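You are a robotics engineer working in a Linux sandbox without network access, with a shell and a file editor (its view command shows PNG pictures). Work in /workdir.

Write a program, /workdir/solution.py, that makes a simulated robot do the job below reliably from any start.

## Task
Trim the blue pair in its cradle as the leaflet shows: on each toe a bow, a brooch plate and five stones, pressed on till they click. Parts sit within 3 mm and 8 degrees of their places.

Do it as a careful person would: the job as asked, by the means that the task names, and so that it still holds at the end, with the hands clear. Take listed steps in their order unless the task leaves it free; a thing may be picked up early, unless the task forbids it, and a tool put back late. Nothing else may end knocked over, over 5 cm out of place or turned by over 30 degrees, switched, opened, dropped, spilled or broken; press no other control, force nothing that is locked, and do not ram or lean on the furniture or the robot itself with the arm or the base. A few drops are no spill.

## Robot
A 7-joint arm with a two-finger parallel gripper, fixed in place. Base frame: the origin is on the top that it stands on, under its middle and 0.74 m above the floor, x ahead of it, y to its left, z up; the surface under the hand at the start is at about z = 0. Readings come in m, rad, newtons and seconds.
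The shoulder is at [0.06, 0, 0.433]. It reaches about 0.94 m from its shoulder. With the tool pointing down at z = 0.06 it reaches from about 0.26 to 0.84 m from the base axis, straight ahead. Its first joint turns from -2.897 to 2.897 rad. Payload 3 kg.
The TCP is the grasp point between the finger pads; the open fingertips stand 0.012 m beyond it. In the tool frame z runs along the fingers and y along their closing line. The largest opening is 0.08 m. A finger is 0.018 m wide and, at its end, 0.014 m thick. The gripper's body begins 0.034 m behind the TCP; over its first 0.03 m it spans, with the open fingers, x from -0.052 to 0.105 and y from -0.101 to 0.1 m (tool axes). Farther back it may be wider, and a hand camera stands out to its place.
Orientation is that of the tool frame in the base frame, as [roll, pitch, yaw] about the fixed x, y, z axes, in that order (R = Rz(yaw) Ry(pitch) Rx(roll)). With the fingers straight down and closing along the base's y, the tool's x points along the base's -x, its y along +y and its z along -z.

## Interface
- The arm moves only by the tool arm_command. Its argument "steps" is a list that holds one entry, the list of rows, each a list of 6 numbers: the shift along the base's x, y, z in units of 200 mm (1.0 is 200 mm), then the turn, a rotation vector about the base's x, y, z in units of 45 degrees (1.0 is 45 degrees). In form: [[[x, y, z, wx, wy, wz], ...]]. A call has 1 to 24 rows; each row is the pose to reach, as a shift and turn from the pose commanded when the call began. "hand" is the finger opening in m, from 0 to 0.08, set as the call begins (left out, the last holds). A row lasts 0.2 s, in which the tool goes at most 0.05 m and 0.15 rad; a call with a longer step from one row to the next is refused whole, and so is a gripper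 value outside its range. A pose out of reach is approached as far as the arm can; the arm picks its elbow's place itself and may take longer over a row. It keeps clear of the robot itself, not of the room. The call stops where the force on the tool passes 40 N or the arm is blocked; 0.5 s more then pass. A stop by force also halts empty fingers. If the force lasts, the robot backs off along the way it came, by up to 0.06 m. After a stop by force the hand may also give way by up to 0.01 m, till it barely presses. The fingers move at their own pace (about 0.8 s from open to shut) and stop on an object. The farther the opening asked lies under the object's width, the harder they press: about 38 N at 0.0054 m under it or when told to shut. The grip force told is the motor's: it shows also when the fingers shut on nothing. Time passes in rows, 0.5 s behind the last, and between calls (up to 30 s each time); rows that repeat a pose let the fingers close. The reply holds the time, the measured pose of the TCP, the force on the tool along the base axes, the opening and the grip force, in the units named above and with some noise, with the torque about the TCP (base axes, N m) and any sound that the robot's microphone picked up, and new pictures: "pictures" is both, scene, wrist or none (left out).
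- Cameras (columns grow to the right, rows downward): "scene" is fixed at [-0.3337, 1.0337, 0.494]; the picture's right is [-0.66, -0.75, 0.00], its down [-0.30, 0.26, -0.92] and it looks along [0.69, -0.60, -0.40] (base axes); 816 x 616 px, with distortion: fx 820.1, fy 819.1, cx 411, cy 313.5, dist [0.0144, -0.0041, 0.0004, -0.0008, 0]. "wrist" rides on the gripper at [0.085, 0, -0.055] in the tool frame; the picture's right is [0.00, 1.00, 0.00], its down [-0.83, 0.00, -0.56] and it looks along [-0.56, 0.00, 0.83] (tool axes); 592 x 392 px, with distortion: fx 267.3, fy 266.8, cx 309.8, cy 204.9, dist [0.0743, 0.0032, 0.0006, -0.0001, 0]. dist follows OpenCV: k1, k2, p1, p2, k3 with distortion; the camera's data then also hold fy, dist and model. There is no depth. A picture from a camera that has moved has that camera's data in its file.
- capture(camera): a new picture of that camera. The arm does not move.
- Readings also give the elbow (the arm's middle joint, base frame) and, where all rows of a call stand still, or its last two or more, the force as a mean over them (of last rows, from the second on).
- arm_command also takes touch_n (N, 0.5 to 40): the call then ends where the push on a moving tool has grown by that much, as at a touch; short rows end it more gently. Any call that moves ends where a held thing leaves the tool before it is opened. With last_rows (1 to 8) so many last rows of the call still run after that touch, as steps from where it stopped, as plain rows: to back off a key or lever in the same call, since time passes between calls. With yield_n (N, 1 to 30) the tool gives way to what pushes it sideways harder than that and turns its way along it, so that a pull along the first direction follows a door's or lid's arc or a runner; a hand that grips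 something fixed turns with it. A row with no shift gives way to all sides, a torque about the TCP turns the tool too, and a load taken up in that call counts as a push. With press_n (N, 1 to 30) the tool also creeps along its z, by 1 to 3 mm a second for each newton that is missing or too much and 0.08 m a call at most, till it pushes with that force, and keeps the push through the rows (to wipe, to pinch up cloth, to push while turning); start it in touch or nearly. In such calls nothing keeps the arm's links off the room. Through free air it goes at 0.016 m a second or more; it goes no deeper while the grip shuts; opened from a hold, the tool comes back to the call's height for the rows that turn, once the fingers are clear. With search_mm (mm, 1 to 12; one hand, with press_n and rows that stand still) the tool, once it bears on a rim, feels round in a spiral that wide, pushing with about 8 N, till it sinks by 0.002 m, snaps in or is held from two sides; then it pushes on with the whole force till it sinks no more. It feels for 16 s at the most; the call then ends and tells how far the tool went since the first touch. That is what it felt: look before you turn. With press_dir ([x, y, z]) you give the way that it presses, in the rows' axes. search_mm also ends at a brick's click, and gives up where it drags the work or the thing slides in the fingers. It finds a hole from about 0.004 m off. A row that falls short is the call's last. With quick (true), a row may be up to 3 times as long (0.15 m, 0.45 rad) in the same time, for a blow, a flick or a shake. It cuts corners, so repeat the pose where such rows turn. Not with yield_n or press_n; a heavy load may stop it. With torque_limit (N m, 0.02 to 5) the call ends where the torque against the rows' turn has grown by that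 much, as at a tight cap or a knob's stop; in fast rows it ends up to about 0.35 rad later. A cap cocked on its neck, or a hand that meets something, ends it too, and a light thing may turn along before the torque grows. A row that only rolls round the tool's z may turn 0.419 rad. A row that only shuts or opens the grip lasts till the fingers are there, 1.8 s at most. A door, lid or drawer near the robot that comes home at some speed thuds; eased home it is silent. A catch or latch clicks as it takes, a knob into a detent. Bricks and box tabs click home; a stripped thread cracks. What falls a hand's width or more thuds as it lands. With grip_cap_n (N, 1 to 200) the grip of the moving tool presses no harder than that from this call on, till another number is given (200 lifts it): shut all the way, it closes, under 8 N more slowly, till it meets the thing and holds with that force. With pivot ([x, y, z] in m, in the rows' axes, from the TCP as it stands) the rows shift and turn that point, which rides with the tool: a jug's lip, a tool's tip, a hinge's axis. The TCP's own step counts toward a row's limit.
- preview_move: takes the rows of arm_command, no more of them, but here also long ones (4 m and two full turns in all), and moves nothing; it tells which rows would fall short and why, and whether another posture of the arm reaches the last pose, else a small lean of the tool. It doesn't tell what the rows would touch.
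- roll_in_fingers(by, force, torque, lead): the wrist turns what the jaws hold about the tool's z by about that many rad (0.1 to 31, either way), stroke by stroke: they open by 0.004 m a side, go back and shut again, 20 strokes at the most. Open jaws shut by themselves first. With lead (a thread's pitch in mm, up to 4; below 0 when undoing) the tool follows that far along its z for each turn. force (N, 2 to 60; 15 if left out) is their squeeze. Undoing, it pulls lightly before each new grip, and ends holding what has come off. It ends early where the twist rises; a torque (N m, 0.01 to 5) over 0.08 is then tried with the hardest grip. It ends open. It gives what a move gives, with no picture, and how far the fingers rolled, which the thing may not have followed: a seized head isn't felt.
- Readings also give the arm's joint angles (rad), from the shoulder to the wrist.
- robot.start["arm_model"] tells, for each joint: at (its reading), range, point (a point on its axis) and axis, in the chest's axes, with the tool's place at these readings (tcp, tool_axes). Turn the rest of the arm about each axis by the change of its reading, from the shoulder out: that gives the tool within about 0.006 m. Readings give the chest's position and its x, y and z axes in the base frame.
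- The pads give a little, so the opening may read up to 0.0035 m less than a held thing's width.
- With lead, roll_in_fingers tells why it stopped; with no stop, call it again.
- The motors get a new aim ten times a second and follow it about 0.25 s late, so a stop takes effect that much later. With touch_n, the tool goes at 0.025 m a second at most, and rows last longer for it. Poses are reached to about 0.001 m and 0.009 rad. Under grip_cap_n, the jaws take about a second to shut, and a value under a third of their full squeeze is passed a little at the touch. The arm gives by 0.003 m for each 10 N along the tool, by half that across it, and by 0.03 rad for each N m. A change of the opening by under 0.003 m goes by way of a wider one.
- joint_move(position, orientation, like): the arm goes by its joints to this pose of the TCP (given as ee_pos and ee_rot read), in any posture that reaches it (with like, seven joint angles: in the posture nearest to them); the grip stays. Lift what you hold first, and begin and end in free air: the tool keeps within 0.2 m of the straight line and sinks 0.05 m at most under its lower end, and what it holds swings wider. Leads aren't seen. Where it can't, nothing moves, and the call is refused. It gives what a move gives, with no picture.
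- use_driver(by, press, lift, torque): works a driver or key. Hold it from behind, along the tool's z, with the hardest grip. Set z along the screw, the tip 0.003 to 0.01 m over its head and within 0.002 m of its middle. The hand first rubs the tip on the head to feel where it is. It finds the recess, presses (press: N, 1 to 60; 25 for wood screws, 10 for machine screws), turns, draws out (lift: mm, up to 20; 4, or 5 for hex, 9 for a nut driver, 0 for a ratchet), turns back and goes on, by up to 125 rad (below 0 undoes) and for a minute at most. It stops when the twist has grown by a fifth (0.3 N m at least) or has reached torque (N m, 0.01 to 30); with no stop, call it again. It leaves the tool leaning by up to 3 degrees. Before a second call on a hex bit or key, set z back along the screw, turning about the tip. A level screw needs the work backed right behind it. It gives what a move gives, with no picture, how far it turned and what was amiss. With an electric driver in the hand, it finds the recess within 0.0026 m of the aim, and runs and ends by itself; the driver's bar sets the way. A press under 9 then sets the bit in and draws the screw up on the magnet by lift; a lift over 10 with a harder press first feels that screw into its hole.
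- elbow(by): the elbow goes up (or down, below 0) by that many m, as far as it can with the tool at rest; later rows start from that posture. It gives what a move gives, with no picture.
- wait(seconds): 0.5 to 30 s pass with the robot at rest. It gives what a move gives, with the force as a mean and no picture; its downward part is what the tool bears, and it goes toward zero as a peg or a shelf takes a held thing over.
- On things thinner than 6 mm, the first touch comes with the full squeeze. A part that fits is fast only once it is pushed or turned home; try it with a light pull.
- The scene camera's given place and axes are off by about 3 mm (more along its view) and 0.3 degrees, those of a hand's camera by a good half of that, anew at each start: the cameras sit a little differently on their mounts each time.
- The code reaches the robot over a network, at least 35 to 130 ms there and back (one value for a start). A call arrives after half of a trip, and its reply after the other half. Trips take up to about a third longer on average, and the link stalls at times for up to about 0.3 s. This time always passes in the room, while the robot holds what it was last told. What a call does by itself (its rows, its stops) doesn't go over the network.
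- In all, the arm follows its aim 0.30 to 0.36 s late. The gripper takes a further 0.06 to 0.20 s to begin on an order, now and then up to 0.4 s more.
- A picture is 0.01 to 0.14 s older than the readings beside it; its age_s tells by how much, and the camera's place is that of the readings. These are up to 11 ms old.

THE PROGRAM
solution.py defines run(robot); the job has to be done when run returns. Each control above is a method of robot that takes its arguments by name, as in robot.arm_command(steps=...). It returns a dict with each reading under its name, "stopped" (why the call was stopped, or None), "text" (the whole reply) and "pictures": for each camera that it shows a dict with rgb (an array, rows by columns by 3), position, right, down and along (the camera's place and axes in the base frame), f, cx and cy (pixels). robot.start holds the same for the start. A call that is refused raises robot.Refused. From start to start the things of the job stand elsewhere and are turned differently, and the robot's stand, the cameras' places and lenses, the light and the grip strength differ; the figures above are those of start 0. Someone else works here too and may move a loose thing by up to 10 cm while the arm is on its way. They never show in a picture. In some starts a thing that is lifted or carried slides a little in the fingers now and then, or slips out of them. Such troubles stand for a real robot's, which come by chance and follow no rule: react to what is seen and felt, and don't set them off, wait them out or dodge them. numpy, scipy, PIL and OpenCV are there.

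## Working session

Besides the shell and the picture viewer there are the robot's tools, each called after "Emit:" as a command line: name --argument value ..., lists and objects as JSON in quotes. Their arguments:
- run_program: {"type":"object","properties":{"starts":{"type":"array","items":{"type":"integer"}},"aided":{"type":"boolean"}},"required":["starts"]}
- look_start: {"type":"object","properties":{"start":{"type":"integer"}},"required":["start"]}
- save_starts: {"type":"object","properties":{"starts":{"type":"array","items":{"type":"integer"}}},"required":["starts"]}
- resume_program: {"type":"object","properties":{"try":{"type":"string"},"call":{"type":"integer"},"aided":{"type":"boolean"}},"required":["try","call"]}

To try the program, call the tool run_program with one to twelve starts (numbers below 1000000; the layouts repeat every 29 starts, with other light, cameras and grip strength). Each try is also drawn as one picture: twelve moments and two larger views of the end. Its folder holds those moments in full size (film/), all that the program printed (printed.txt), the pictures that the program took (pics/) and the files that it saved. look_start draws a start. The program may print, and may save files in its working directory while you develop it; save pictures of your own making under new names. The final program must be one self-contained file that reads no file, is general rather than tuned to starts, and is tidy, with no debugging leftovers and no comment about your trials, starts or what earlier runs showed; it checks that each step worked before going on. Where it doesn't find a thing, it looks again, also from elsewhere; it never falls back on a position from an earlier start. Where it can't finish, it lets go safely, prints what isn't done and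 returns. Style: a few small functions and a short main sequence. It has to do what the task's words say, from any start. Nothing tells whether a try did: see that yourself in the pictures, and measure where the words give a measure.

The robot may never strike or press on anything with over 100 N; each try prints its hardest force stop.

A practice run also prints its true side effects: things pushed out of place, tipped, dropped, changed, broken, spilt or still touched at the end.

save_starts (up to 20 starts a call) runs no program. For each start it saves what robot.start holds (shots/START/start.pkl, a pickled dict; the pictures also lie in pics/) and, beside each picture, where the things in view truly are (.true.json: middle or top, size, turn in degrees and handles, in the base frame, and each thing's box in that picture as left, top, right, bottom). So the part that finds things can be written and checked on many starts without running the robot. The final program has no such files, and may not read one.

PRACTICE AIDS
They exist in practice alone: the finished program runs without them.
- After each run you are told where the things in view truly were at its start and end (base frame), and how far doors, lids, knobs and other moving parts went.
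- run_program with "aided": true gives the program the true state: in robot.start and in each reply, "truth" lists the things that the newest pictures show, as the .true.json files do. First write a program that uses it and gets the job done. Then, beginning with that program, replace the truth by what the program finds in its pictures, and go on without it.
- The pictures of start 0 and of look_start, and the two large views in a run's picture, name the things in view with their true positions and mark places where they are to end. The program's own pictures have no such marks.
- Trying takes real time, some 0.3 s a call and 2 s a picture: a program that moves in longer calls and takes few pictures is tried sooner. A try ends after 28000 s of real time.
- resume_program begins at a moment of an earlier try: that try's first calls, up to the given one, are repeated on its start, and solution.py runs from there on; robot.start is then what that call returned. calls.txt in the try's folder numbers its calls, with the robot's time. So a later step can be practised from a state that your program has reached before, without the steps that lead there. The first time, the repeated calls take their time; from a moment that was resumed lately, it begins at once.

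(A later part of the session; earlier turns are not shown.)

```bash
cd /workdir; cat src/e_bench.py src/f_find.py
```

```text
# ---------------------------------------------------------------- moving about the bench

ROOM = Kind('table and robot stand', MAT.shape,
            [box((-2000, 2000), (-2000, 2000), (-50, 0)), box((-210, 155), (-125, 220), (0, 102)),
             pillar(*SHOULDER[:2], 105, (0, 540))])
HEARSAY = 0.36              # score of a thing that is not in sight where it last was
MARGINS = np.array([0, 4, 8, 14, 24, 34])   # room that a way may keep from the things
STRIDE = 18.5               # between the poses at which a way is checked; a row takes two


class Bench:
    """The arm, the things known to be on the table, and collision-free moves among them."""

    def __init__(self, robot):
        self.arm = Arm(robot)
        self.things = [Thing(ROOM, pose())]
        self.barren = []    # points that have yielded nothing, or nothing more
        self.failed = []    # poses in which the hand got no grip

    def loose(self, *kinds):
        return [thing for thing in self.things if thing.kind in kinds and thing.parent is None]

    def forget(self, things):
        self.things = [thing for thing in self.things if thing not in things]

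    def doubts(self, point):
        return sum(norm(spot[:2] - point[:2]) < 15 for spot in self.barren)

    def floor(self, point, trimmings=False):
        """Height of the surface on which something would lie at a point."""
        tops, fixed = [0.0], [thing for thing in self.things if isinstance(thing.parent, Thing)]
        for thing in self.loose(MAT, RACK, CRADLE) + fixed * trimmings:
            boxes = thing.kind.solid
            under = gaps(boxes, apply(inv(thing.place), point))[0] < 0
            tops += list(thing.place[2, 3] + (boxes[:, 2] + boxes[:, 5])[under])
        return round(float(max(tops)), 1)

    @contextmanager
    def expecting(self, things):
        """Reckon for a while with things that are not there yet."""
        self.things += things
        try:
            yield
        finally:
            self.forget(things)

    def obstacles(self, ignored=()):
        return [thing for thing in self.things
                if thing not in ignored and thing.parent is not self.arm and thing.score > HEARSAY]

    def gauge(self, ignored=(), most=5.0):
        """A function that tells how far points keep from the obstacles: in all, and sideways."""
        solids = [(inv(thing.place), thing.kind.solid) for thing in self.obstacles(ignored)]
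        bounds = [apply(thing.place, thing.kind.corners) for thing in self.obstacles(ignored)]
        lows = np.array([corners.min((0, 1)) for corners in bounds]) - 2 * most
        highs = np.array([corners.max((0, 1)) for corners in bounds]) + 2 * most

        def clearance(points):
            least, sideways = most, most
            for k in np.flatnonzero(((points.max(0) > lows) & (points.min(0) < highs)).all(1)):
                near = points[points[:, 2] < highs[k, 2]]
                near = near[((near > lows[k]) & (near < highs[k])).all(1)]
                if len(near):
                    plan, height = gaps(solids[k][1], apply(solids[k][0], near))
                    least = np.maximum(plan, height).min(initial=least)
                    sideways = plan[height < 0.3].min(initial=sideways)
            return least, sideways
        return clearance

    def sight_room(self, point, view, ignored=()):
        """How far the line from a point towards a camera keeps from the obstacles."""
        ray = view.eye[:3, 3] - point
        return self.gauge(ignored)(point + np.outer(np.arange(0, 250, 4), ray / norm(ray)))[0]

    def relief(self):
        """A function that tells how far points must rise to keep each margin from the obstacles."""
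        def cells(points):
            return np.rint(points[:, :2] / 2 + 600).astype(np.int32)

        tops = np.zeros((1200, 1200), np.float32)
        blocks = [corners for thing in self.obstacles()
                  for corners in apply(thing.place, thing.kind.corners)]
        for corners in sorted(blocks, key=lambda corners: corners[:, 2].max()):
            cv2.fillConvexPoly(tops, cv2.convexHull(cells(corners)), corners[:, 2].max())
        maps = np.dstack([cv2.dilate(tops, np.ones((m + 1, m + 1))) + int(m) for m in MARGINS])

        def rises(points):
            column, row = np.clip(cells(points), 0, 1199).T
            return np.maximum((maps[row, column] - points[:, 2:]).max(0), 0)
        return rises

    def moving_points(self, opening=None, loaded=True):
        """The hand and its load, in the hand's frame."""
        load = self.arm.load_parts() if loaded else ()
        return np.vstack([BODY, *fingers(opening or self.arm.width), *load])

    def courses(self, goal):
        """Corners of the ways to a pose: direct, wide of the base and, with a load, round the toes."""
        start, end = self.arm.polar(self.arm.aim), self.arm.polar(goal)
        detours = [[]]
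        if apart(self.arm.aim, goal) > 60 or abs(end[3] - start[3]) > 30:
            detours += [[((start[0] + end[0]) / 2, 450)]] * (int(min(start[1], end[1])) < 400)
            for cradle in self.loose(CRADLE) if self.arm.load else ():
                side = apply(inv(cradle.place), goal[:3, 3])[1]
                front, left, right = (polar(cradle.place @ pose(-165, y))[:2]
                                      for y in (side, -160, 160))
                detours += [[front], [left], [right], [left, front], [right, front]]
        for detour in detours:
            plan = np.array([start[:2], *detour, end[:2]])
            way = np.cumsum(np.r_[0, norm(np.diff(plan, axis=0) * (7, 1), axis=1) + 1])
            corners = start + np.outer(way / way[-1], end - start)
            corners[:, :2] = plan
            if self.arm.load:
                corners[:, 2] = min(start[2], end[2])
            yield corners

    def route(self, goal, opening=None):
        """Rows that lead to a pose with room to spare; a load is kept low."""
        arm, rises = self.arm, self.relief()
        points = self.moving_points(max(opening or 0, arm.width))
        start, end = arm.polar(arm.aim), arm.polar(goal)

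        def headroom(values, margin):
            lifts = rises(apply(from_polar(*values), points))
            shortage = np.maximum(margin - MARGINS, 0) + np.maximum(lifts - 280, 0)
            k = np.argmin(shortage + lifts / 40)
            return shortage[k], values[2] + min(lifts[k], 280)

        least, best = np.inf, None
        for corners in self.courses(goal):
            line = spaced(corners, STRIDE)
            inward = np.minimum(np.arange(len(line)), np.arange(len(line))[::-1])
            margins = np.minimum(4 + 5 * inward, 24 if arm.load else 34)
            for _ in range(2):
                shortage, line[:, 2] = np.array(list(map(headroom, line, margins))).T
            line[[0, -1], 2] = np.maximum(line[[0, -1], 2], (start[2], end[2]))
            height = ndimage.maximum_filter1d(line[:, 2], 3)
            line[:, 2] = np.minimum(np.maximum.accumulate(height),
                                    np.maximum.accumulate(height[::-1])[::-1])
            cost = (1 + shortage + np.maximum(0, 320 - line[:, 1]) / 25
                    + (line[:, 2] / (80 if arm.load else 400)) ** 2).sum()
            if cost < least:
                least, best = cost, line
        up, down = spaced([start, best[0]], 2 * STRIDE), spaced([best[-1], end], 2 * STRIDE)
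        across = spaced([*best[:-1:2], best[-1]], 2.2 * STRIDE)
        climbs, sinks = best[0, 2] > start[2] + 1, best[-1, 2] > end[2] + 1
        rows = [*up[1:]] * int(climbs) + [*across[int(not climbs):]] + [*down] * int(sinks)
        return [from_polar(*values) for values in rows]

    def withdraw(self):
        """Back away upwards into an easy posture. A wrist that has turned over must lean to rise."""
        arm = self.arm
        rest = from_polar(polar(arm.aim)[0], 450, 330, 45, 0, 0)
        arm.follow(self.route(rest))
        if arm.contorted and arm.place[2, 3] < 240:
            outward = pose(*arm.aim[:3, 3], polar(arm.aim)[0])
            arm.follow([raised(outward @ pose(pitch=-30) @ inv(outward) @ arm.aim, 120)])
        if arm.place[2, 3] > 200:
            arm.reset_posture(rest)

    def go(self, goal, opening=None, picture=False):
        path = self.route(goal, opening)
        if not self.arm.can_follow(path):
            self.withdraw()
            path = self.route(goal, opening)
        self.arm.travel(path, opening, picture)

    def ranked(self, options, least, ample, ignored=(), loaded=False):
        """Those (cost, hand pose, opening) that are in reach and free, the best first.

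        The hand must keep the least clearance, and should keep an ample one sideways.
        """
        clearance, queue = self.gauge(ignored, ample), []
        points = cache(lambda opening: self.moving_points(opening, loaded))
        for number, (cost, hand, _) in enumerate(options):
            if not overreach(hand):
                heappush(queue, (cost + self.arm.effort(hand), number, False))
        while queue:
            cost, number, checked = heappop(queue)
            _, hand, opening = options[number]
            if checked:
                yield cost, hand, opening
                continue
            room, sideways = clearance(apply(hand, points(opening)))
            if room >= least:
                heappush(queue, (cost + 12 * (1 - sideways / ample) ** 2, number, True))

    def choose(self, ranked, purpose):
        """The first of some ranked options that the arm can really take: hand pose and opening."""
        for _, hand, opening in islice(ranked, 12):
            _, radius, _, twist, _, _ = self.arm.polar(hand)
            plain = tilt(hand) < 3 and radius > 350 and EASY_TWIST[0] < twist < EASY_TWIST[1]
            if plain or self.arm.can_follow(self.route(hand)):
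                return hand, opening
        raise NoRoom(f'the hand finds no room to {purpose}')

    def look(self, point, height, slant, yaw=None, lean=0, sides=(0,)):
        """The wrist's view of a point from a height above it, a slant off the vertical."""
        if self.arm.contorted and not self.arm.load:
            self.withdraw()
        options, opening = [], None if self.arm.load else 80
        for turn, tip, extra, side in product(range(0, 360, 15), (0, 12, -12, 25),
                                              (1, 1.25, 1.6, 2.2), sides):
            eye = np.array([-height * np.tan(np.radians(slant)), side, height])
            hand = (pose(*point, (yaw or 0) + turn, tip) @ pose(*extra * eye, pitch=lean)
                    @ pose(*-self.arm.mount[:3, 3]))
            astray = 0 if yaw is None else abs(wrapped(turn)) / 15
            options.append((astray + abs(tip) / 8 + 10 * (extra - 1), hand, opening))
        hand, _ = self.choose(self.ranked(options, 8, 15, loaded=True), 'look')
        self.go(hand, opening, picture=True)
        return self.arm.view()


# ---------------------------------------------------------------- finding things

CLOSE = 100                 # height from which small parts are looked at
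ALOFT = 55                  # what lies higher than this lies on a shoe
WORK_AREA = (400, 620)      # about the middle of the mat
STATIONS = list(product((-230, 70), (-340, 0, 340)))


def matches(views, kind, about, reach, least, yaws=None):
    """Where the views show a kind of thing, as (score, pose, view), the best first."""
    step, yaws = max(kind.step, 3), kind.yaws if yaws is None else yaws
    found = [(score, place, view) for view in views
             for score, place in scan(view, kind.shape, about, reach, step, yaws, least)]
    return sorted(found, key=lambda match: -match[0])


def find(views, kind, about, reach, yaws=None):
    """The pose of the one large thing of a kind."""
    for _, place, _ in matches(views, kind, about, reach, 0.2, yaws)[:3]:
        place, quality = fit(kind.shape, place, views, (10, 10, 0, 2), 2 * kind.step)
        if quality > 0.4:
            return place
    raise Setback(f'the {kind.name} is not in view')


def find_mat(views, about):
    place = find(views, MAT, about, (450, 450))
    return place if place[:2, 0] @ place[:2, 3] > 0 else place @ pose(yaw=180)


def centre_mat(views, place):
    """Slide the mat lengthwise to where it covers most of its own colour."""
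    grid, alike = plan_grid(raised(place, MAT_TOP), (170, 960), 8), 0
    for view in views:
        rgb = view.colours(view.project(grid))
        own = np.nanpercentile(rgb[:, 60:-60], 30, axis=(0, 1))
        difference = norm(rgb - rgb.mean(-1, keepdims=True) * own / own.mean(), axis=-1)
        unlike = difference / 0.2 + np.abs(rgb.mean(-1) - own.mean())
        alike += np.nan_to_num(np.clip(1.5 - unlike / own.mean(), -0.3, 0.7)).sum(0)
    cover = np.convolve(alike, np.ones(972 // 8), 'same')
    return fit(MAT.shape, place @ pose(y=8 * cover.argmax() - 960), views, (10, 10, 0, 2), 16)[0]


def overviews(bench, mat):
    return [bench.look(mat[:3, 3], 600, 5, heading(mat), lean) for lean in (30, 14)]


def views_round(bench, point, height, slant):
    azimuth = polar(pose(*point))[0]
    return [bench.look(point, height, slant, azimuth + twist) for twist in (-70, 45, 160)]


def towards_camera(view, point, rise):
    """The point that is so much higher on the same line of sight."""
    ray = view.eye[:3, 3] - point
    return point + ray * rise / ray[2]


def note_lead(bench, kind, score, place, view):
    """Note a match as a loose thing, unless something known holds that spot or hides it."""
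    point = place[:3, 3]
    floor = bench.floor(point)
    middle = towards_camera(view, point, floor + 0.7 * kind.height * (kind in STONES) - point[2])
    if bench.sight_room(np.r_[middle[:2], floor + 5], view) > 3.5:
        doubt = bench.doubts(middle) + (kind in STONES and floor > MAT_TOP)
        bench.things.append(Thing(kind, pose(*middle[:2], floor, heading(place)), None,
                                  score * 0.3 ** doubt))


def take_stock(bench, views):
    """Replace what is known of the loose things by what some wide views show."""
    for thing in bench.loose(MAT, LEAFLET):
        thing.seen_at(fit(thing.kind.shape, thing.place, views, (3, 3, 0, 0.3), 8)[0])
    mat, cradle = bench.loose(MAT)[0].place, bench.loose(CRADLE)[0]
    place = find(views, CRADLE, raised(mat, MAT_TOP), WORK_AREA)
    if np.abs(place - cradle.place).max() > 6 or abs(angles(inv(place) @ cradle.place)[0]) > 2:
        cradle.seen_at(place)
    earlier = [thing for thing in bench.loose(*FLATS, *STONES) if thing.score >= HEARSAY]
    bench.forget(bench.loose(RACK, *SHOES, *FLATS, *STONES))
    for kinds, level, most in ((SHOES, 9, 1), ([RACK], 9, 1), ([BOW], 18, 2), ([PLATE], 18, 2)):
        found = [(kind, *match) for kind in kinds
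                 for match in matches(views, kind, raised(mat, level), WORK_AREA, 0.4)]
        for kind, *match in sorted(found, key=lambda match: -match[1]):
            known = sum(thing.kind is kind for thing in bench.things)
            if known < most + sum(thing.score < 0.3 for thing in bench.loose(kind)):
                note_lead(bench, kind, *match)
    for kind, colour, weight in ((GREEN_STONE, GREEN, 1), (PINK_STONE, PINK, 1),
                                 (PINK_STONE, GOLD, 0.4)):
        found = [(weight * score, place, view) for view in views
                 for score, place in spots(view, colour, raised(mat, 18), WORK_AREA, 0.25 / weight)]
        for match in sorted(found, key=lambda match: -match[0]):
            note_lead(bench, kind, *match)
    for thing in earlier:
        if all(norm(thing.middle - seen.middle) > 20 or seen.score < HEARSAY
               for seen in bench.loose(thing.kind)):
            bench.things.append(Thing(thing.kind, thing.place, None, HEARSAY))


def survey(bench, closely=False):
    mat = bench.loose(MAT)[0].place
    if closely:
        views = [bench.look(apply(mat, (x, y, MAT_TOP)), 330, 15, lean=12) for x, y in STATIONS]
    else:
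        views = overviews(bench, mat)
    take_stock(bench, views)


def calibrate(bench):
    """Find how the wrist camera really sits, by looking at the cradle from three sides."""
    arm, cradle = bench.arm, bench.loose(CRADLE)[0]
    views = views_round(bench, cradle.middle, 190, 30)
    place = cradle.place
    for reach in (7, 2):
        place, quality = fit(CRADLE.shape, place, views, (5, 5, 0.5, 2), reach,
                             mount_slack=(3, 3, 3, 0.3, 0.3, 0.3))
    if quality < 0.45:
        raise Setback('the cradle was not seen clearly')
    cradle.seen_at(place)
    bench.barren += [*apply(place, STICKERS)]
    arm.mount = inv(arm.place) @ views[-1].eye


def bearing(arm):
    """A guess at the work's azimuth: between the hand's start and where the room's camera aims."""
    eye = View.given_eye(arm.robot.start['pictures']['scene'])
    aim = apply(eye, (0, 0, -eye[2, 3] / eye[2, 2]))
    return (polar(arm.start)[0] + polar(pose(*aim))[0]) / 2


def explore(bench, attempt):
    """Find the mat, the leaflet, the cradle and the parts."""
    azimuth = bearing(bench.arm) + (0, 35, -35)[attempt % 3]
    ahead = pose(*SHOULDER[:2], yaw=azimuth) @ pose(380)
    mat = find_mat([bench.look(ahead[:3, 3], 650, 3, azimuth, 26)], ahead)
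    for _ in range(2):
        guess, views = mat, overviews(bench, mat)
        mat = centre_mat(views, find_mat(views, guess))
        if apart(mat, guess) < 40:
            break
    leaflet = find(views[1:], LEAFLET, mat @ pose(200), (40, 400), yaws=[0])
    cradle = find(views, CRADLE, raised(mat, MAT_TOP), WORK_AREA)
    bench.things[1:] = [Thing(MAT, mat), Thing(LEAFLET, leaflet), Thing(CRADLE, cradle)]
    take_stock(bench, views)
    calibrate(bench)
    survey(bench)


def sightings(bench, view, kinds, point, reach):
    """The loose small parts that a close view shows about a point, the clearest first."""
    def levels(centre, spread):
        return {bench.floor(centre + (x, y, 0), trimmings)
                for x, y in product((-spread, 0, spread), repeat=2)
                for trimmings in {False, bool(point[2] > ALOFT)}}

    found = []
    for kind, level in product(kinds, levels(point, reach / 2) | levels(point, 5)):
        for shape, yaws, rest in [(kind.shape, kind.yaws, pose()), *kind.fallen]:
            for score, place in scan(view, shape, pose(*point[:2], level), (reach, reach),
                                     kind.step / 1.5, yaws, 0.5, close=True)[:4]:
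                place, quality = fit(shape, place, [view], (2, 2, 0, 8), 2.5)
                wary = level > ALOFT or bench.doubts(place[:3, 3])
                if score + quality > (1.5 if wary else 1.15) and level in levels(place[:3, 3], 4):
                    found.append(Thing(kind, place @ rest, None, score + quality))
    distinct = [thing for thing in bench.things if thing.kind in kinds and thing.parent]
    for thing in sorted(found, key=lambda thing: -thing.score):
        if (bench.sight_room(thing.middle + (0, 0, 5), view, bench.loose(*kinds)) > -3 and
                all(norm(thing.middle - seen.middle) > 1.8 * thing.kind.radius for seen in distinct)):
            distinct.append(thing)
    return [thing for thing in distinct if thing.parent is None]


def examine_small(bench, lead):
    """Put what a close look shows in the place of a lead and of its neighbours.

    Off the mat, where unknown things may stand, the hand keeps high until a part has shown.
    """
    kinds, point = STONES if lead.kind in STONES else [lead.kind], lead.middle
    for height in [1.7 * CLOSE] * (bench.floor(point) < MAT_TOP) + [CLOSE]:
        view = bench.look(point, height, 20)
        for thing in bench.loose(MAT, RACK):
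            thing.seen_at(fit(thing.kind.shape, thing.place, [view], (1.5, 1.5, 0, 0.2), 4)[0])
        found = sightings(bench, view, kinds, point, 40)
        if not found:
            break
    bench.forget([thing for thing in bench.loose(*kinds) if norm(thing.middle - point) < 33
                  or any(norm(thing.middle - seen.middle) < 18 for seen in found)])
    bench.things += found
    return [thing for thing in found if norm(thing.middle - point) < 25]


def leaning_pose(views, kind, point):
    """The pose, at any height and tilt, that fits a part best near a point, and how well."""
    seeds = [pose(*towards_camera(view, place[:3, 3], rise), heading(place), pitch, roll)
             for _, place, view in matches(views, kind, pose(*point), (80, 80), 0.25)[:5]
             for rise in (-10, 0, 10, 20)
             for pitch, roll in ((0, 0), (30, 0), (-30, 0), (0, 30), (0, -30))]
    fits = [(pose(*point), 0)] + [fit(kind.shape, seed, views, (5, 5, 5, 8, 12, 12), 7)
                                  for seed in seeds]
    return max((fit(kind.shape, place, views, (3, 3, 3, 5, 8, 8), 4)
                for place, _ in nlargest(8, fits, key=itemgetter(1))), key=itemgetter(1))


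def examine_flat(bench, lead):
    """Like examine_small; a bow or plate that does not lie level is looked at from three sides."""
    kind, found = lead.kind, examine_small(bench, lead)
    if any(thing.score > 1.55 for thing in found):
        return found
    point = np.r_[lead.middle[:2], bench.floor(lead.middle) + 12]
    views = views_round(bench, point, 140, 12)
    for view, thing in product(views, bench.things):
        for corners in thing.kind.corners if thing.kind in FLATS and thing.parent else ():
            view.hide(apply(thing.place, corners))
    place, quality = leaning_pose(views, kind, point)
    if quality < 0.55:
        return found
    bench.forget([thing for thing in bench.loose(kind) if apart(thing.place, place) < 25])
    bench.things.append(Thing(kind, place, None, 1 + quality))
    return bench.things[-1:]


def askew(bench, part):
    """How far a bow or plate is turned on its post."""
    return wrapped(4 * (heading(part.place) - heading(bench.loose(CRADLE)[0].place))) / 4


def check_host(bench, host, views):
    """Measure where the cradle, or a part on it, is."""
    shape = np.vstack([host.kind.shape] + [moved(thing.kind.shape, thing.local)
                                           for thing in bench.things
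                                           if thing.parent is host and thing.kind in STONES])
    on_post = host.kind in FLATS
    yaws = np.array([-8, 0, 8]) - askew(bench, host) if on_post else [0]
    place, quality = max((fit(shape, host.place @ pose(yaw=yaw), views, (2, 2, 0, 1 + 3 * on_post), 4)
                          for yaw in yaws), key=itemgetter(1))
    if quality < 0.3:
        raise Setback(f'the {host.kind.name} is not where it was')
    if host.kind is not CRADLE or apart(place, host.place) > 1.5:
        host.seen_at(place)


def inspect(bench, host):
    if host.kind is CRADLE:
        view = bench.look(host.middle, 220, 20)
    else:
        view = bench.look(np.r_[host.place[:2, 3], bench.floor(host.place[:3, 3], True) - 10],
                          CLOSE, 18)
    check_host(bench, host, [view])


def shoe_views(bench, place):
    return [bench.look(apply(place, (55, 0, 45)), 150, slant, heading(place)) for slant in (22, 38)]


def fit_shoe(views, kind, place):
    found = matches(views, kind, place, (25, 25), 0.4, yaws=range(-16, 17, 2))
    place = fit(kind.shape, found[0][1] if found else place, views, (4, 4, 4, 3, 3, 2), 6)[0]
    return fit(kind.shape, place, views, (2, 2, 2, 2, 2, 2))


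def examine_shoe(bench, lead):
    """Put what a close look shows in the place of a lead: which shoe it is and how it stands."""
    views = shoe_views(bench, lead.place)
    fits = {kind: fit_shoe(views, kind, lead.place) for kind in SHOES}
    kind = max(SHOES, key=lambda kind: fits[kind][1] + 0.05 * (kind is lead.kind))
    place, quality = fits[kind]
    if quality < 0.5:
        return []
    for other in bench.loose(kind):
        other.kind = lead.kind
    floors = {bench.floor(apply(place, (x, y, 0))) for x, y in ((0, -25), (0, 25), (158, 0))}
    level = fit(kind.shape, pose(*place[:2, 3], max(floors), heading(place)), views, (3, 3, 0, 2), 5)
    lead.kind, lead.local = kind, level[0] if len(floors) == 1 and level[1] > quality - 0.15 else place
    return [lead]


def locate(bench, kind):
    """A loose part of a kind, as a close look has just shown it."""
    def promise(thing):
        if thing.kind is not kind:
            return 0.5 * thing.score * (thing.score < 0.7)
        return min(thing.score, 0.7) + (thing.place[2, 3] > ALOFT)

    examine = examine_shoe if kind in SHOES else examine_flat if kind in FLATS else examine_small
    for _ in range(5):
        leads = bench.loose(*STONES) if kind in STONES else bench.loose(kind)
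        lead = max(leads, default=None,
                   key=lambda thing: promise(thing) - abs(polar(thing.place)[1] - 480) / 2000)
        if lead is None or promise(lead) == 0:
            break
        found = examine(bench, lead)
        for thing in found:
            if thing.kind is kind:
                return thing
        if not found:
            bench.barren.append(lead.place[:3, 3])
            bench.forget([lead])
            if lead.score > 0.5:
                break
    raise Setback(f'no {kind.name} was found')
```

```bash
cd /workdir; cat src/g_handle.py src/h_main.py
```

```text
# ---------------------------------------------------------------- handling parts

LEANS = (0, 8, -8, 15, -15, 22, -22, 32, 45)
NUDGES = ((0, 0), (0.3, 1.1), (0.3, -1.1), (1.5, 0), (-1.5, 0), (0, 2.2), (0, -2.2), (0.3, 0))


def grip_at(tips, lean):
    """The hand's pose with its fingertips at a pose, leaning about their closing line."""
    hand = pose(pitch=lean)
    contact, lowest = apply(hand, [(np.clip(lean / 4, -9, 9), 0, -TIP), (9 * np.sign(lean), 0, -TIP)])
    return tips @ pose(-contact[0], 0, -lowest[2]) @ hand


def by_the_heel(grip):
    """A shoe that is held so is out of the camera's sight, and can only be moved aside."""
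    return grip[0, 3] > 115


def seat_options(bench, part, grip, site, width, least=-1.0):
    """The ways to bring a part to its site with the hand at a given pose on the part."""
    hands = [site @ turn @ grip for turn in part.kind.turns if not by_the_heel(grip)]
    options = [(0, hand, min(width + 5, 80)) for hand in hands if tilt(hand) < 35]
    return bench.ranked(options, least, ample=4, ignored=[part])


def uprighting_lean(held):
    """The hand's lean in which what it holds stands most upright."""
    return min(range(-22, 46), key=lambda lean: tilt(pose(pitch=lean) @ held))


def pick_options(bench, part, site=None):
    """Grips on a part; those that cannot seat it at the site without a new grip cost more."""
    kind, place, options = part.kind, part.place, []
    upright, holds, turns = bool(kind not in STONES or tilt(place) < 20), list(kind.holds), kind.turns
    if kind in STONES:
        holds = holds * upright + [(1, pose(x, 0, 1.8), *holds[0][2:]) for x in (0, 3, -3)]
    if not upright:
        lowest = max(apply(place, skin(kind.solid, 3))[:, 2].min(), bench.floor(part.middle))
        place = pose(*part.middle[:2], lowest, np.degrees(np.arctan2(place[1, 2], place[0, 2])))
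        turns = [pose(), pose(yaw=180)] if tilt(part.place) < 135 else turns
    for (cost, tips, width, steepest), lean in product(holds, LEANS):
        if abs(lean) > steepest + tilt(place) * (steepest > 0):
            continue
        grip, onward = grip_at(tips, lean), 0
        if upright and site is not None:
            onward = next(seat_options(bench, part, grip, site, width, 0.3), [20])[0]
        for turn, (slack, haste) in product(turns, ((15, 0), (7, 2))):
            hand = place @ turn @ grip
            if not upright:
                held = inv(hand) @ part.place
                onward = tilt(pose(pitch=uprighting_lean(held)) @ held) / 2
            failures = sum(np.abs((hand - other)[:3] * (15, 15, 15, 1)).max() < 2.5
                           for other in bench.failed)
            options.append((cost + haste + tilt(hand) / 5 + onward + 4 * failures, hand,
                            min(width + slack, 80)))
    return options


def let_go(bench):
    """Open the fingers, and leave what they held where it is."""
    arm = bench.arm
    arm.open_up()
    arm.load.hand_to(None)
    arm.load = None


def see_load(arm):
    """How the held part sits in the hand's frame by the latest picture."""
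    part = arm.load
    seeming = part.place @ arm.load_bias
    grip = inv(seeming) @ arm.place
    pivot = pose(*grip[:3, 3], heading(grip))
    slack = (0.6, 1, 3) if part.kind in STONES else (3, 1, 3, 1, 4, 0.5)
    near, far = (fit(moved(part.kind.shape, inv(pivot)), seeming @ pivot, [arm.view(blanked=False)],
                     slack, reach) for reach in (1.5, 5))
    place, quality = far if far[1] > near[1] + 0.1 else near
    if quality < 0.3:
        raise Setback(f'the {part.kind.name} is not between the fingers as it should be')
    return inv(arm.place) @ place @ inv(pivot) @ inv(arm.load_bias)


def check_load(arm):
    """Follow the held part if it has slid since it was gripped; tells whether it has."""
    part = arm.load
    local = see_load(arm)
    points = part.kind.shape[:, :3]
    slid = norm(apply(local, points) - apply(part.local, points), axis=1).mean()
    if slid > 0.7 + part.kind.radius / 80:
        part.local = local
    return part.local is local


def close_on(arm, kind, hand):
    """Go down round a part and shut the fingers on it."""
    opening = arm.width
    if not arm.feel_to(hand, 4, stride=4):
        arm.ease()
        if arm.place[2, 3] > hand[2, 3] + 2:
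            raise Setback(f'the fingers met something above the {kind.name}')
        hand = raised(hand, max(0, arm.place[2, 3] + 1 - hand[2, 3]))
    arm.home_in(hand, weights=(0, 0, 1.3), tries=6)
    arm.grip(0, picture=True)
    if not 4 < opening - arm.width < 20:
        arm.grip(min(opening, 80))
        raise Setback(f'the fingers did not close on the {kind.name}')


def take_hold(bench, part, site=None):
    """Grip a part where it is; gives the pose that the hand aimed at."""
    arm, kind = bench.arm, part.kind
    options, leaning = pick_options(bench, part, site), kind in FLATS and tilt(part.place) > 8
    ranked = chain(*(bench.ranked(options, least, ample=5, ignored=[part])
                     for least in ((0.3, -4) if leaning else (0.3,))))
    hand, opening = bench.choose(ranked, f'grip the {kind.name}')
    hindrance = min(bench.relief()(apply(hand, bench.moving_points(opening)))[1], 60)
    margin = 12 + 0.25 * kind.radius + 8 * (kind is GREEN_STONE or bool(part.parent))
    hover = raised(hand, max(margin, hindrance))
    bench.go(hover, opening, picture=kind in SHOES)
    if kind in SHOES and fit(kind.shape, part.place, [arm.view()], (2, 2, 1, 1), 4)[1] < 0.3:
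        raise Setback(f'the {kind.name} is not where it was')
    arm.home_in(hover)
    bench.failed.append(hand)
    close_on(arm, kind, hand)
    bench.failed.pop()
    return hand


def pick(bench, part, site=None):
    arm, hand = bench.arm, take_hold(bench, part, site)
    grip, miss = inv(part.place) @ hand, inv(arm.place) @ hand
    part.local = pose(miss[0, 3], 0, miss[2, 3], pitch=angles(miss)[1]) @ inv(grip)
    part.parent, arm.load, arm.load_bias = arm, part, pose()
    if tilt(part.place) < 20 and not by_the_heel(grip):
        arm.load_bias = inv(part.local) @ see_load(arm)
    arm.rise(25)


def turn_square(bench, part, lift):
    """Turn a bow or plate square on its post, lifted a little off what it lies on."""
    arm = bench.arm
    square = raised(part.place @ pose(yaw=-askew(bench, part)), lift)
    take_hold(bench, part)
    hand = square @ inv(part.place) @ arm.aim
    arm.follow(straight(arm.aim, hand) + [hand] * 2)
    arm.open_up()
    arm.rise(40)


def free_spots(bench):
    """The ways to stand the held part on the mat as upright as can be, with room for a new grip."""
    arm, part, mat = bench.arm, bench.arm.load, bench.loose(MAT)[0].place
    points, middle = bench.moving_points(), apply(inv(arm.place), part.middle)
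    border, dislike_of_way = (5, 0.03) if part.kind in SHOES else (25, 0.005)
    lean, options = uprighting_lean(part.local), []
    for yaw in range(0, 360, 30):
        hand = pose(yaw=yaw, pitch=lean)
        hand[:3, 3] = *-apply(hand, middle)[:2], MAT_TOP + 3 - apply(hand, points)[:, 2].min()
        reach = np.abs(apply(hand, np.vstack(arm.load_parts()))[:, :2]).max(0) + border
        for spot in plan_grid(mat, (190, 486) - reach, 28).reshape(-1, 3):
            there = pose(*spot, heading(mat)) @ hand
            cost = abs(polar(there)[1] - 470) / 40 + dislike_of_way * apart(there, arm.place)
            options.append((cost, there, arm.width + 10))
    for option in bench.ranked(options, 1.5, 30, loaded=True):
        new_grip = option[1] @ part.local @ grip_at(part.kind.holds[0][1], 0)
        if part.kind not in SHOES or any(bench.ranked([(0, new_grip, 65)], 8, 10)):
            yield option


def set_down(bench):
    arm, part = bench.arm, bench.arm.load
    hand, _ = bench.choose(free_spots(bench), f'set the {part.kind.name} down')
    bench.go(raised(hand, 12))
    arm.feel_to(raised(hand, -8), 2)
    let_go(bench)
    arm.rise(40)
    yaw = heading(part.place) if tilt(part.place) < 45 else 0
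    part.local = pose(*part.place[:2, 3], MAT_TOP, yaw)


def lodge(arm, kind, hand):
    """Lower a shoe between its pegs and into its socket, feeling about if it bears beside them."""
    for nudge in NUDGES:
        if any(nudge):
            arm.rise(hand[2, 3] + kind.travel + 3 - arm.aim[2, 3])
            arm.travel([raised(hand @ pose(*nudge), kind.travel + 3)])
        arm.feel_to(raised(hand @ pose(*nudge), -5), 2)
        if arm.place[2, 3] < hand[2, 3] + 3:
            return
    raise Setback(f'the {kind.name} did not go into the cradle')


def press_on(arm, kind, hand):
    """Go down onto post or pin and push. If the part bears beside it, try anew, then feel round."""
    def proud():
        return arm.place[2, 3] - hand[2, 3]

    def home():
        return arm.clicks > clicks if kind in STONES else proud() < 1.5

    def perched():
        return proud() > kind.travel - 2.5 and not home()

    clicks = arm.clicks
    arm.feel_to(raised(hand, -6), 2.5)
    for _ in range(3):
        if perched():
            arm.travel([raised(hand, proud() + 3)])
            arm.feel_to(raised(hand, -6), 2.5)
    if not home():
        arm.press(5)
    if perched():
        arm.press(10, search_mm=3)
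    if not home():
        arm.press(kind.push)
    if not home():
        arm.ease()
        raise Setback(f'the {kind.name} did not go home')
    if norm(arm.force) > 9:
        arm.ease(keep=4)


def push_home(bench, stone):
    """Press on a stone that sits on its pin or post, with the tips of the shut fingers."""
    arm, kind = bench.arm, stone.kind
    options = [(abs(x), stone.place @ turn @ pose(x, 0, kind.height + TIP + 1), 2)
               for turn, x in product(kind.turns, (0, 6, -6))]
    ranked = bench.ranked(options, least=0.3, ample=5, ignored=[stone])
    hand, opening = bench.choose(ranked, f'press on the {kind.name}')
    bench.go(raised(hand, 12), opening)
    arm.feel_to(raised(hand, -5), 2.5)
    arm.press(kind.push)
    arm.rise(40)


def seat(bench, site):
    """Bring the held part to its site, press it home and let go."""
    arm, kind = bench.arm, bench.arm.load.kind
    for _ in range(3):
        ranked = seat_options(bench, arm.load, inv(arm.load.local), site, arm.width)
        hand, _ = bench.choose(ranked, f'seat the {kind.name}')
        hover = raised(hand, kind.travel + 6)
        bench.go(hover, picture=True)
        if not check_load(arm):
            break
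    arm.home_in(hover)
    (lodge if kind in SHOES else press_on)(arm, kind, hand)
    let_go(bench)


# ---------------------------------------------------------------- the job

ATTEMPTS = 9


@dataclass(eq=False)
class Step:
    name: str
    kind: Kind
    host: object = None     # the step whose part this one's goes on
    slot: np.ndarray = None
    part: Thing = None

    @property
    def site(self):
        return self.host.part.place @ self.slot


def leaflet_steps(cradle):
    """Shoes, bows, brooch plates, pink stones, centre stones."""
    shoes = [Step(kind.name, kind, cradle, pose(-57.5, y, 18))
             for kind, y in zip(SHOES, (-55.8, 55.8))]
    bows = [Step(f'bow on the {shoe.name}', BOW, shoe, pose(z=45)) for shoe in shoes]
    plates = [Step(f'brooch plate on the {bow.host.name}', PLATE, bow, pose(z=6)) for bow in bows]
    stones = [Step(f'{kind.name} on the {plate.host.host.name}', kind, plate, pose(x, y, 3))
              for kind, places in ((PINK_STONE, PINS), (GREEN_STONE, [(0, 0)]))
              for plate in plates for x, y in places]
    return shoes + bows + plates + stones


def next_step(bench, steps):
    """The first open step. Of two shoes, the one nearer to the cradle, unless it lacks room."""
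    def rank(step):
        for shoe in bench.loose(step.kind):
            options = pick_options(bench, shoe, step.site)
            cost = next(bench.ranked(options, 0.3, 5, ignored=[shoe]), [np.inf])[0]
            return cost > 20, norm(shoe.middle - step.host.part.middle)
        return True, np.inf

    pending = [step for step in steps if step.part is None]
    return min((step for step in pending if step.kind in SHOES), key=rank, default=pending[0])


def hemmed_in(bench, stone, shoes):
    """Whether shoes in the cradle would leave the hand a much worse way to a stone, or none."""
    def best_cost():
        return next(bench.ranked(options, 0.3, 8, ignored=bench.loose(*STONES)), [np.inf])[0]

    options = pick_options(bench, stone)
    cost = best_cost()
    with bench.expecting(shoes):
        return best_cost() > cost + 6


def move_aside(bench, lead, expected):
    """Put a stone where it is in the way of nothing, nor of some things that are expected."""
    for stone in examine_small(bench, lead)[:1]:
        pick(bench, stone)
        with bench.expecting(expected):
            set_down(bench)


def make_room(bench, shoes, attempt):
    """Before the shoes go in, move the stones that these would hem in."""
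    with bench.expecting(shoes):
        if bench.arm.load:
            set_down(bench)
    if attempt:
        survey(bench)
    for lead in bench.loose(*STONES):
        near = lead in bench.things and apart(lead.place, shoes[0].parent.place) < 270
        if near and lead.score > 0.25 and hemmed_in(bench, lead, shoes):
            move_aside(bench, lead, shoes)


def pick_out(bench, part, site):
    """Pick a part, or else move the nearest of the stones that crowd it."""
    try:
        pick(bench, part, site)
    except NoRoom:
        crowd = [stone for stone in bench.obstacles([part]) if stone in bench.loose(*STONES)
                 and apart(stone.place, part.place) < 70]
        if not crowd:
            raise
        move_aside(bench, min(crowd, key=lambda stone: apart(stone.place, part.place)), [])


def fetch(bench, kind, site):
    """Take a part of a kind in a grip that can seat it."""
    arm = bench.arm
    for _ in range(4):
        if arm.load is None:
            part = locate(bench, kind)
            bench.barren += [part.middle] * (kind in STONES)
            pick_out(bench, part, site)
        if arm.load:
            if any(seat_options(bench, arm.load, inv(arm.load.local), site, arm.width)):
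                return arm.load
            set_down(bench)
    raise Setback(f'the {kind.name} could not be gripped so that it can be seated')


def misplacement(kind, site, place):
    """Distance and turn of a pose from a site, in shares of what is put up with."""
    turned = min(norm(turn_between(site @ turn, place)) for turn in kind.turns)
    most = (3.2, 2.3) if kind in SHOES else (2.8, 30 if kind in STONES else 7)
    return max(norm(site[:3, 3] - place[:3, 3]) / most[0], turned / most[1])


def verify_shoe(bench, shoe, step):
    """The pose of a shoe that was let go of, if it stands in its place."""
    bench.arm.rise(90)
    views = shoe_views(bench, shoe.place)
    place, quality = fit_shoe(views, shoe.kind, shoe.place)
    check_host(bench, step.host.part, views)
    if quality > 0.4 and misplacement(shoe.kind, step.site, place) < 1:
        return fit(shoe.kind.shape, step.site, views, (3, 3, 0, 2), 4)[0]
    return None


def verify_trimming(bench, part, step):
    """The pose of a trimming that was let go of, if a first or second look shows it in its place."""
    kind = part.kind
    turn = min(kind.turns, key=lambda turn: norm(turn_between(step.site @ turn, part.place)))
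    bench.arm.rise(50, picture=True)
    for again in (False, True):
        view = bench.look(part.middle, CLOSE, 15) if again else bench.arm.view()
        if again:
            with suppress(Setback):
                check_host(bench, step.host.part, [view])
        site = step.site @ turn
        place, quality = fit(kind.shape, site, [view], (2, 2, 0, 5), 4)
        if quality > 0.4 and misplacement(kind, site, place) < 1:
            return site if kind in STONES else place
    return None


def do_step(bench, steps, attempt):
    arm = bench.arm
    if arm.load and (attempt % 2 == 0 or arm.load.kind in SHOES):
        set_down(bench)
    if attempt and not arm.load:
        survey(bench, closely=attempt % 3 == 0)
    step = next_step(bench, steps)
    inspect(bench, step.host.part)
    part = fetch(bench, step.kind, step.site)
    seat(bench, step.site)
    place = (verify_shoe if step.kind in SHOES else verify_trimming)(bench, part, step)
    if place is None:
        raise Setback(f'the {step.kind.name} does not sit in its place')
    part.parent = step.host.part
    part.seen_at(place)
    step.part = part


def straighten(bench, parts, lift, limit, attempt):
    """Turn back the bows and plates that have turned on their posts as the stones went on."""
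    for _ in range(3):
        square = True
        for part in parts:
            inspect(bench, part)
            if abs(askew(bench, part)) > limit + attempt / 4:
                turn_square(bench, part, lift)
                square = False
        if square:
            return
    raise Setback('a bow or plate stays askew')


def firm_up(bench, stones, attempt):
    """If a stone was heard to pop loose, press on each, the latest first, until it clicks again."""
    for stone in stones[::-1]:
        if bench.arm.clicks < len(stones):
            push_home(bench, stone)
    if bench.arm.clicks < len(stones) and attempt == 0:
        raise Setback('a stone that came loose has not clicked again')


def recover(bench):
    """Get clear of whatever the hand has met, and note a part that it has lost."""
    arm = bench.arm
    arm.ease()
    if arm.lost_load:
        part, arm.load = arm.load, None
        part.hand_to(None)
        part.local[2, 3] = bench.floor(part.middle, trimmings=True)
    arm.follow(straight(arm.aim, raised(arm.aim, 25), 8))
    if arm.contorted or not arm.load:
        bench.withdraw()


def retire(bench, attempt):
    if bench.arm.load:
        set_down(bench)
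    bench.withdraw()


def persist(bench, action, *arguments):
    """Try something until it works; tells whether it has."""
    troubles = Setback, bench.arm.robot.Refused
    for attempt in range(ATTEMPTS):
        try:
            action(bench, *arguments, attempt)
            return True
        except troubles as trouble:
            print(f'Setback: {trouble}')
        with suppress(*troubles):
            recover(bench)
    return False


def trim(bench, steps):
    """Take the steps. Before and after the centre stones, see that all sits square and fast."""
    for stage, lift, limit in ((steps[:-2], 1.2, 3.5), (steps, 0.0, 5.0)):
        while any(step.part is None for step in stage):
            if not persist(bench, do_step, stage):
                return [step.name for step in steps if step.part is None]
        parts = [step.part for step in stage]
        square = persist(bench, straighten, parts[2:6], lift, limit)
        persist(bench, firm_up, parts[6:])
    fast = bench.arm.clicks >= len(parts[6:])
    return ['squaring the bows and plates'] * (not square) + ['fastening a stone'] * (not fast)


def run(robot):
    bench, cradle = Bench(robot), Step('cradle', CRADLE)
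    steps = leaflet_steps(cradle)
    undone = [step.name for step in steps]
    if persist(bench, explore):
        cradle.part = bench.loose(CRADLE)[0]
        persist(bench, make_room, [Thing(step.kind, step.slot, cradle.part) for step in steps[:2]])
        undone = trim(bench, steps)
    persist(bench, retire)
    print('Not done: ' + ', '.join(undone) if undone else 'Both shoes are trimmed.')
```

```bash
cd /workdir; cat dev/log.py dev/inject3.py; cat dev/o.sh; cat dev/ed.py; cat dev/z7.py
```

```text
# ---- dev logging
import warnings as _w; _w.simplefilter('ignore')
import pickle as _pk, sys as _sys, time as _time, functools as _ft
_out = None; _tap = None
def _say(*a):
    _out.write(f"[{len(_tap.log)-1} {_tap.log[-1][2].get('t', 0):.0f}] " + ' '.join(str(x) for x in a) + '\n'); _out.flush()
def _six(p): return np.round(np.r_[p[:3, 3], angles(p)], 1).tolist()
class _Tap:
    def __init__(s, robot):
        s._r = robot; s.start = robot.start; s.Refused = robot.Refused; s.log = [('start', {}, s._slim(robot.start))]; s.n = 0
    @staticmethod
    def _slim(r):
        r = dict(r); P = r.get('pictures') or {}
        r['pictures'] = {k: dict(p, rgb=cv2.imencode('.png', p['rgb'])[1]) for k, p in P.items()}
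        if 'truth' in r: r['text'] = '\n'.join(l for l in r['text'].split('\n') if not l.startswith('truth'))
        return r
    def __getattr__(s, name):
        def call(**kw):
            r = getattr(s._r, name)(**kw); s.log.append((name, kw, s._slim(r)))
            if name == 'arm_command':
                x = [l[:110] for l in r['text'].split('\n') if l.startswith(('heard', 'the tool went', 'out of reach'))]
                if r['stopped'] or x or 'press_n' in kw: _say('    .', (r['stopped'] or '')[:70], x, 'z', round(1000 * r['ee_pos'][2], 1), 'F', r['wrist_force'], 'w', r['grip_width'])
            elif name == 'preview_move' and 'fall short' in r['text']: _say('    preview', r['text'][:100].replace('\n', ' '))
            elif name in ('joint_move', 'elbow'): _say('   ', name, s.log[-2][2].get('joint angles'), r['joint angles'])
            return r
        return call
def _trace(name, show):
    f = globals()[name]
    @_ft.wraps(f)
    def g(*a, **k):
        t = _time.process_time()
        try: r = f(*a, **k)
        except Setback as e:
            if not getattr(e, 'said', 0): _say('SETBACK in', name, e); e.said = 1
            raise
        m = show(r, *a, **k)
        if m is not None: _say(name, m, f'({_time.process_time()-t:.0f}s)' if _time.process_time() - t > 2 else '')
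        return r
    globals()[name] = g
def _things(b, *a): return '; '.join(f'{t.kind.name[:5]} {np.round(t.place[:3,3]).astype(int).tolist()} {heading(t.place):.0f} s{t.score:.2f}' for t in b.things[1:] if t.parent is None and t.score > 0.36)
_depth = [0]
_fit = fit
def fit(shape, place, views, slack, *a, **k):
    r = _fit(shape, place, views, slack, *a, **k); who = _sys._getframe(1).f_code.co_name
    _tap.log[-1][1].setdefault('fits', []).append((who, shape.astype(np.float32), place, r[0], r[1], views[-1].eye))
    if who not in ('sightings', 'examine_small'): _say('   fit', who, _six(inv(place) @ r[0]), f'q{r[1]:.2f}')
    return r
_trace('take_stock', lambda r, b, v: _things(b))
_trace('calibrate', lambda r, b: _six(b.arm.mount))
_trace('sightings', lambda r, *a: [(t.kind.name[:5], np.round(t.middle, 1).tolist(), round(tilt(t.place)), round(float(t.score), 2)) for t in r])
_trace('locate', lambda r, b, k: (k.name, _six(r.place)))
_trace('pick', lambda r, b, p, s=None: (_six(inv(p.local)), 'w', round(b.arm.width, 1), 'polar', np.round(b.arm.polar(b.arm.place)).tolist(), 'grip', b.arm.reply['grip_force']))
_trace('check_load', lambda r, a: ('SLID', _six(inv(a.load.local))) if r else None)
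for _n in ('verify_shoe', 'verify_trimming'): _trace(_n, lambda r, b, p, s: 'FAILED' if r is None else _six(inv(s.host.part.place) @ r))
_trace('set_down', lambda r, b: _six(b.arm.place))
_trace('seat', lambda r, b, s: (_six(s), 'hand', _six(b.arm.place), 'twist', round(b.arm.wrist)))
_trace('do_step', lambda r, b, s, a: 'DONE %d %s' % (sum(x.part is not None for x in s), b.things and [x.name for x in s if x.part][-1]))
_trace('turn_square', lambda r, b, p, l: (p.kind.name, round(askew(b, p), 1))); _trace('straighten', lambda r, b, P, l, m, a: [round(float(askew(b, p)), 1) for p in P]); _trace('push_home', lambda r, b, s: (s.kind.name, b.arm.clicks))
_trace('hemmed_in', lambda r, b, s, h: _six(s.place) if r else None); _trace('explore', lambda r, b, a: 'DONE'); _trace('recover', lambda r, b: ''); _trace('survey', lambda r, b, **k: None)
_run = run
def run(robot):
    global _out, _tap
    _out = open('out.txt', 'w'); _tap = _Tap(robot)
    globals()['print'] = lambda *a: _say('PRINT', *a) if str(a[0]).startswith('Setback') else _sys.stdout.write(' '.join(map(str, a))[:70] + '\n')
    try: _run(_tap)
    finally:
        _pk.dump(_tap.log, open('tap.pkl', 'wb')); print('cpu', round(_time.process_time()), 'calls', len(_tap.log))


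_rng = np.random.default_rng()
_P = {'left shoe': 0.25, 'right shoe': 0.25, 'bow': 0.7, 'brooch plate': 0.7, 'pink stone': 0, 'centre stone': 0}
_drops = {}
_travel = Arm.travel
def _tr(self, path, opening=None, picture=False):
    if self.load and picture and len(path) > 6 and _drops.get(self.load.kind.name, 0) < 2 and _rng.random() < _P[self.load.kind.name]:
        k = int(_rng.integers(1, len(path) - 1)); _drops[self.load.kind.name] = _drops.get(self.load.kind.name, 0) + 1
        self.follow(path[:k]); _say('DROP', self.load.kind.name, _six(self.load.place), k, len(path))
        self.follow(path[k:k + 2], min(80, self.width + 4)); self.grip(0); self.mind_load()
        path = path[k + 1:]
    _travel(self, path, opening, picture)
Arm.travel = _tr
ATTEMPTS = 6
_trace('leaning_pose', lambda r, v, k, p: (k.name, _six(r[0]), round(tilt(r[0])), round(float(r[1]), 2)))
def trim(bench, steps):
    stage = steps[:6]
    while any(step.part is None for step in stage):
        if not persist(bench, do_step, stage):
            return [step.name for step in stage if step.part is None]
    return []
# usage: o.sh run start [from-call] [to-call]  - compact log
awk -v a=${3:-0} -v b=${4:-99999} '{n=substr($1,2)+0; if(n>=a&&n<=b)print}' /workdir/runs/$1_start$2/out.txt | grep -v -e 'fit find' -e 'fit take_stock' -e 'fit calibrate' -e PRINT -e '^\[[0-9 ]*\] recover' | sed -e 's/stopped in row [0-9]*: the force on the tool changed by as much as wa[a-z ]*/touch /' -e 's/, /,/g' | cut -c1-${W:-170}
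def sub(f,a,b,n=1):
    s=open(f).read(); assert s.count(a)>=1,(f,a); open(f,'w').write(s.replace(a,b) if n==0 else s.replace(a,b,n))
def between(f,a,b,new):
    s=open(f).read(); i=s.index(a); j=s.index(b,i+1) if b else len(s); open(f,'w').write(s[:i]+new+s[j:])
A,B,C,D,E_,F,G,H=['/workdir/src/'+x for x in('a_geometry.py','b_vision.py','c_things.py','d_arm.py','e_bench.py','f_find.py','g_handle.py','h_main.py')]
import sys; sys.path.insert(0,'/workdir/dev')
from x1 import *
# smoke test of the handling with a perfect arm
b,F=mk(28); cr=b.loose(CRADLE)[0]; cst=Step('c',CRADLE); cst.part=cr; S=leaflet_steps(cst)
st=b.arm.reply
class R:
    class Refused(Exception): pass
    def preview_move(s,steps): return dict(text='')
    def arm_command(s,steps,pictures='none',**k):
        rows=np.array(steps[0]); d=np.diff(np.vstack([np.zeros(6),rows]),axis=0)
        assert len(rows)<=24 and norm(d[:,:3],axis=1).max()*200<=50 and np.radians(norm(d[:,3:],axis=1).max()*45)<=0.16,d
        a=b.arm.aim; p=frame(Rotation.from_rotvec(rows[-1,3:]*45,degrees=True).as_matrix()@a[:3,:3],a[:3,3]+200*rows[-1,:3])
        r=dict(b.arm.reply); r['ee_pos']=p[:3,3]/1000; r['ee_rot']=Rotation.from_matrix(p[:3,:3]*(-1,1,-1)).as_euler('xyz'); r['stopped']=None; r['text']=''
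        j=list(r['joint angles']); j[6]=-np.radians(wrapped(polar(p)[3],-135)); r['joint angles']=j
        if 'hand' in k: r['grip_width']=k['hand'] or r['grip_width']-0.008
        return r
b.arm.robot=R()
b.forget(b.loose(*SHOES,BOW,PLATE))
for s in S: s.part=Thing(s.kind,s.slot@pose(yaw=12*(s.kind in(PLATE,BOW))),s.host.part); b.things.append(s.part)
g=straighten.__globals__
g['fit']=lambda shape,place,*a,**k:(place,1.0-0.01*abs(wrapped(4*(heading(place)-heading(cr.place)))/4))
straighten(b,[s.part for s in S[2:6]],1.2,3.5,0); print([round(askew(b,s.part)) for s in S[2:6]])
for s in S[2:6]:
    s.part.local=s.slot@pose(yaw=13); turn_square(b,s.part,1.2)
print(examine_small(b,Thing(PINK_STONE,pose(400,-700,0))) if 0 else '', examine_small(b,Thing(PINK_STONE,F@pose(100,300,0))))
b.arm.clicks=0
b.arm.robot.joint_move=lambda **k:(print(k),b.arm.reply)[1]; b.arm.robot.elbow=lambda **k:b.arm.reply
for s in (S[6],S[9],S[15]): push_home(b,s.part); print(six(inv(s.part.place)@b.arm.place))
b.withdraw()
p=Thing(GREEN_STONE,F@pose(240,500,9)); b.things.append(p); g['see_load']=lambda a:a.load.local; b.failed.append(pose()); pick(b,p,S[15].site); print(six(b.arm.place))
try: seat(b,S[15].site)
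except Setback as e: print(e)
recover(b); set_down(b); print(six(p.place))
b.arm.load=None; put(b,pose(230.3,12.1,59.8,150,-15)); b.arm.follow(b.route(pose(400,200,60))); print(six(b.arm.place))
```

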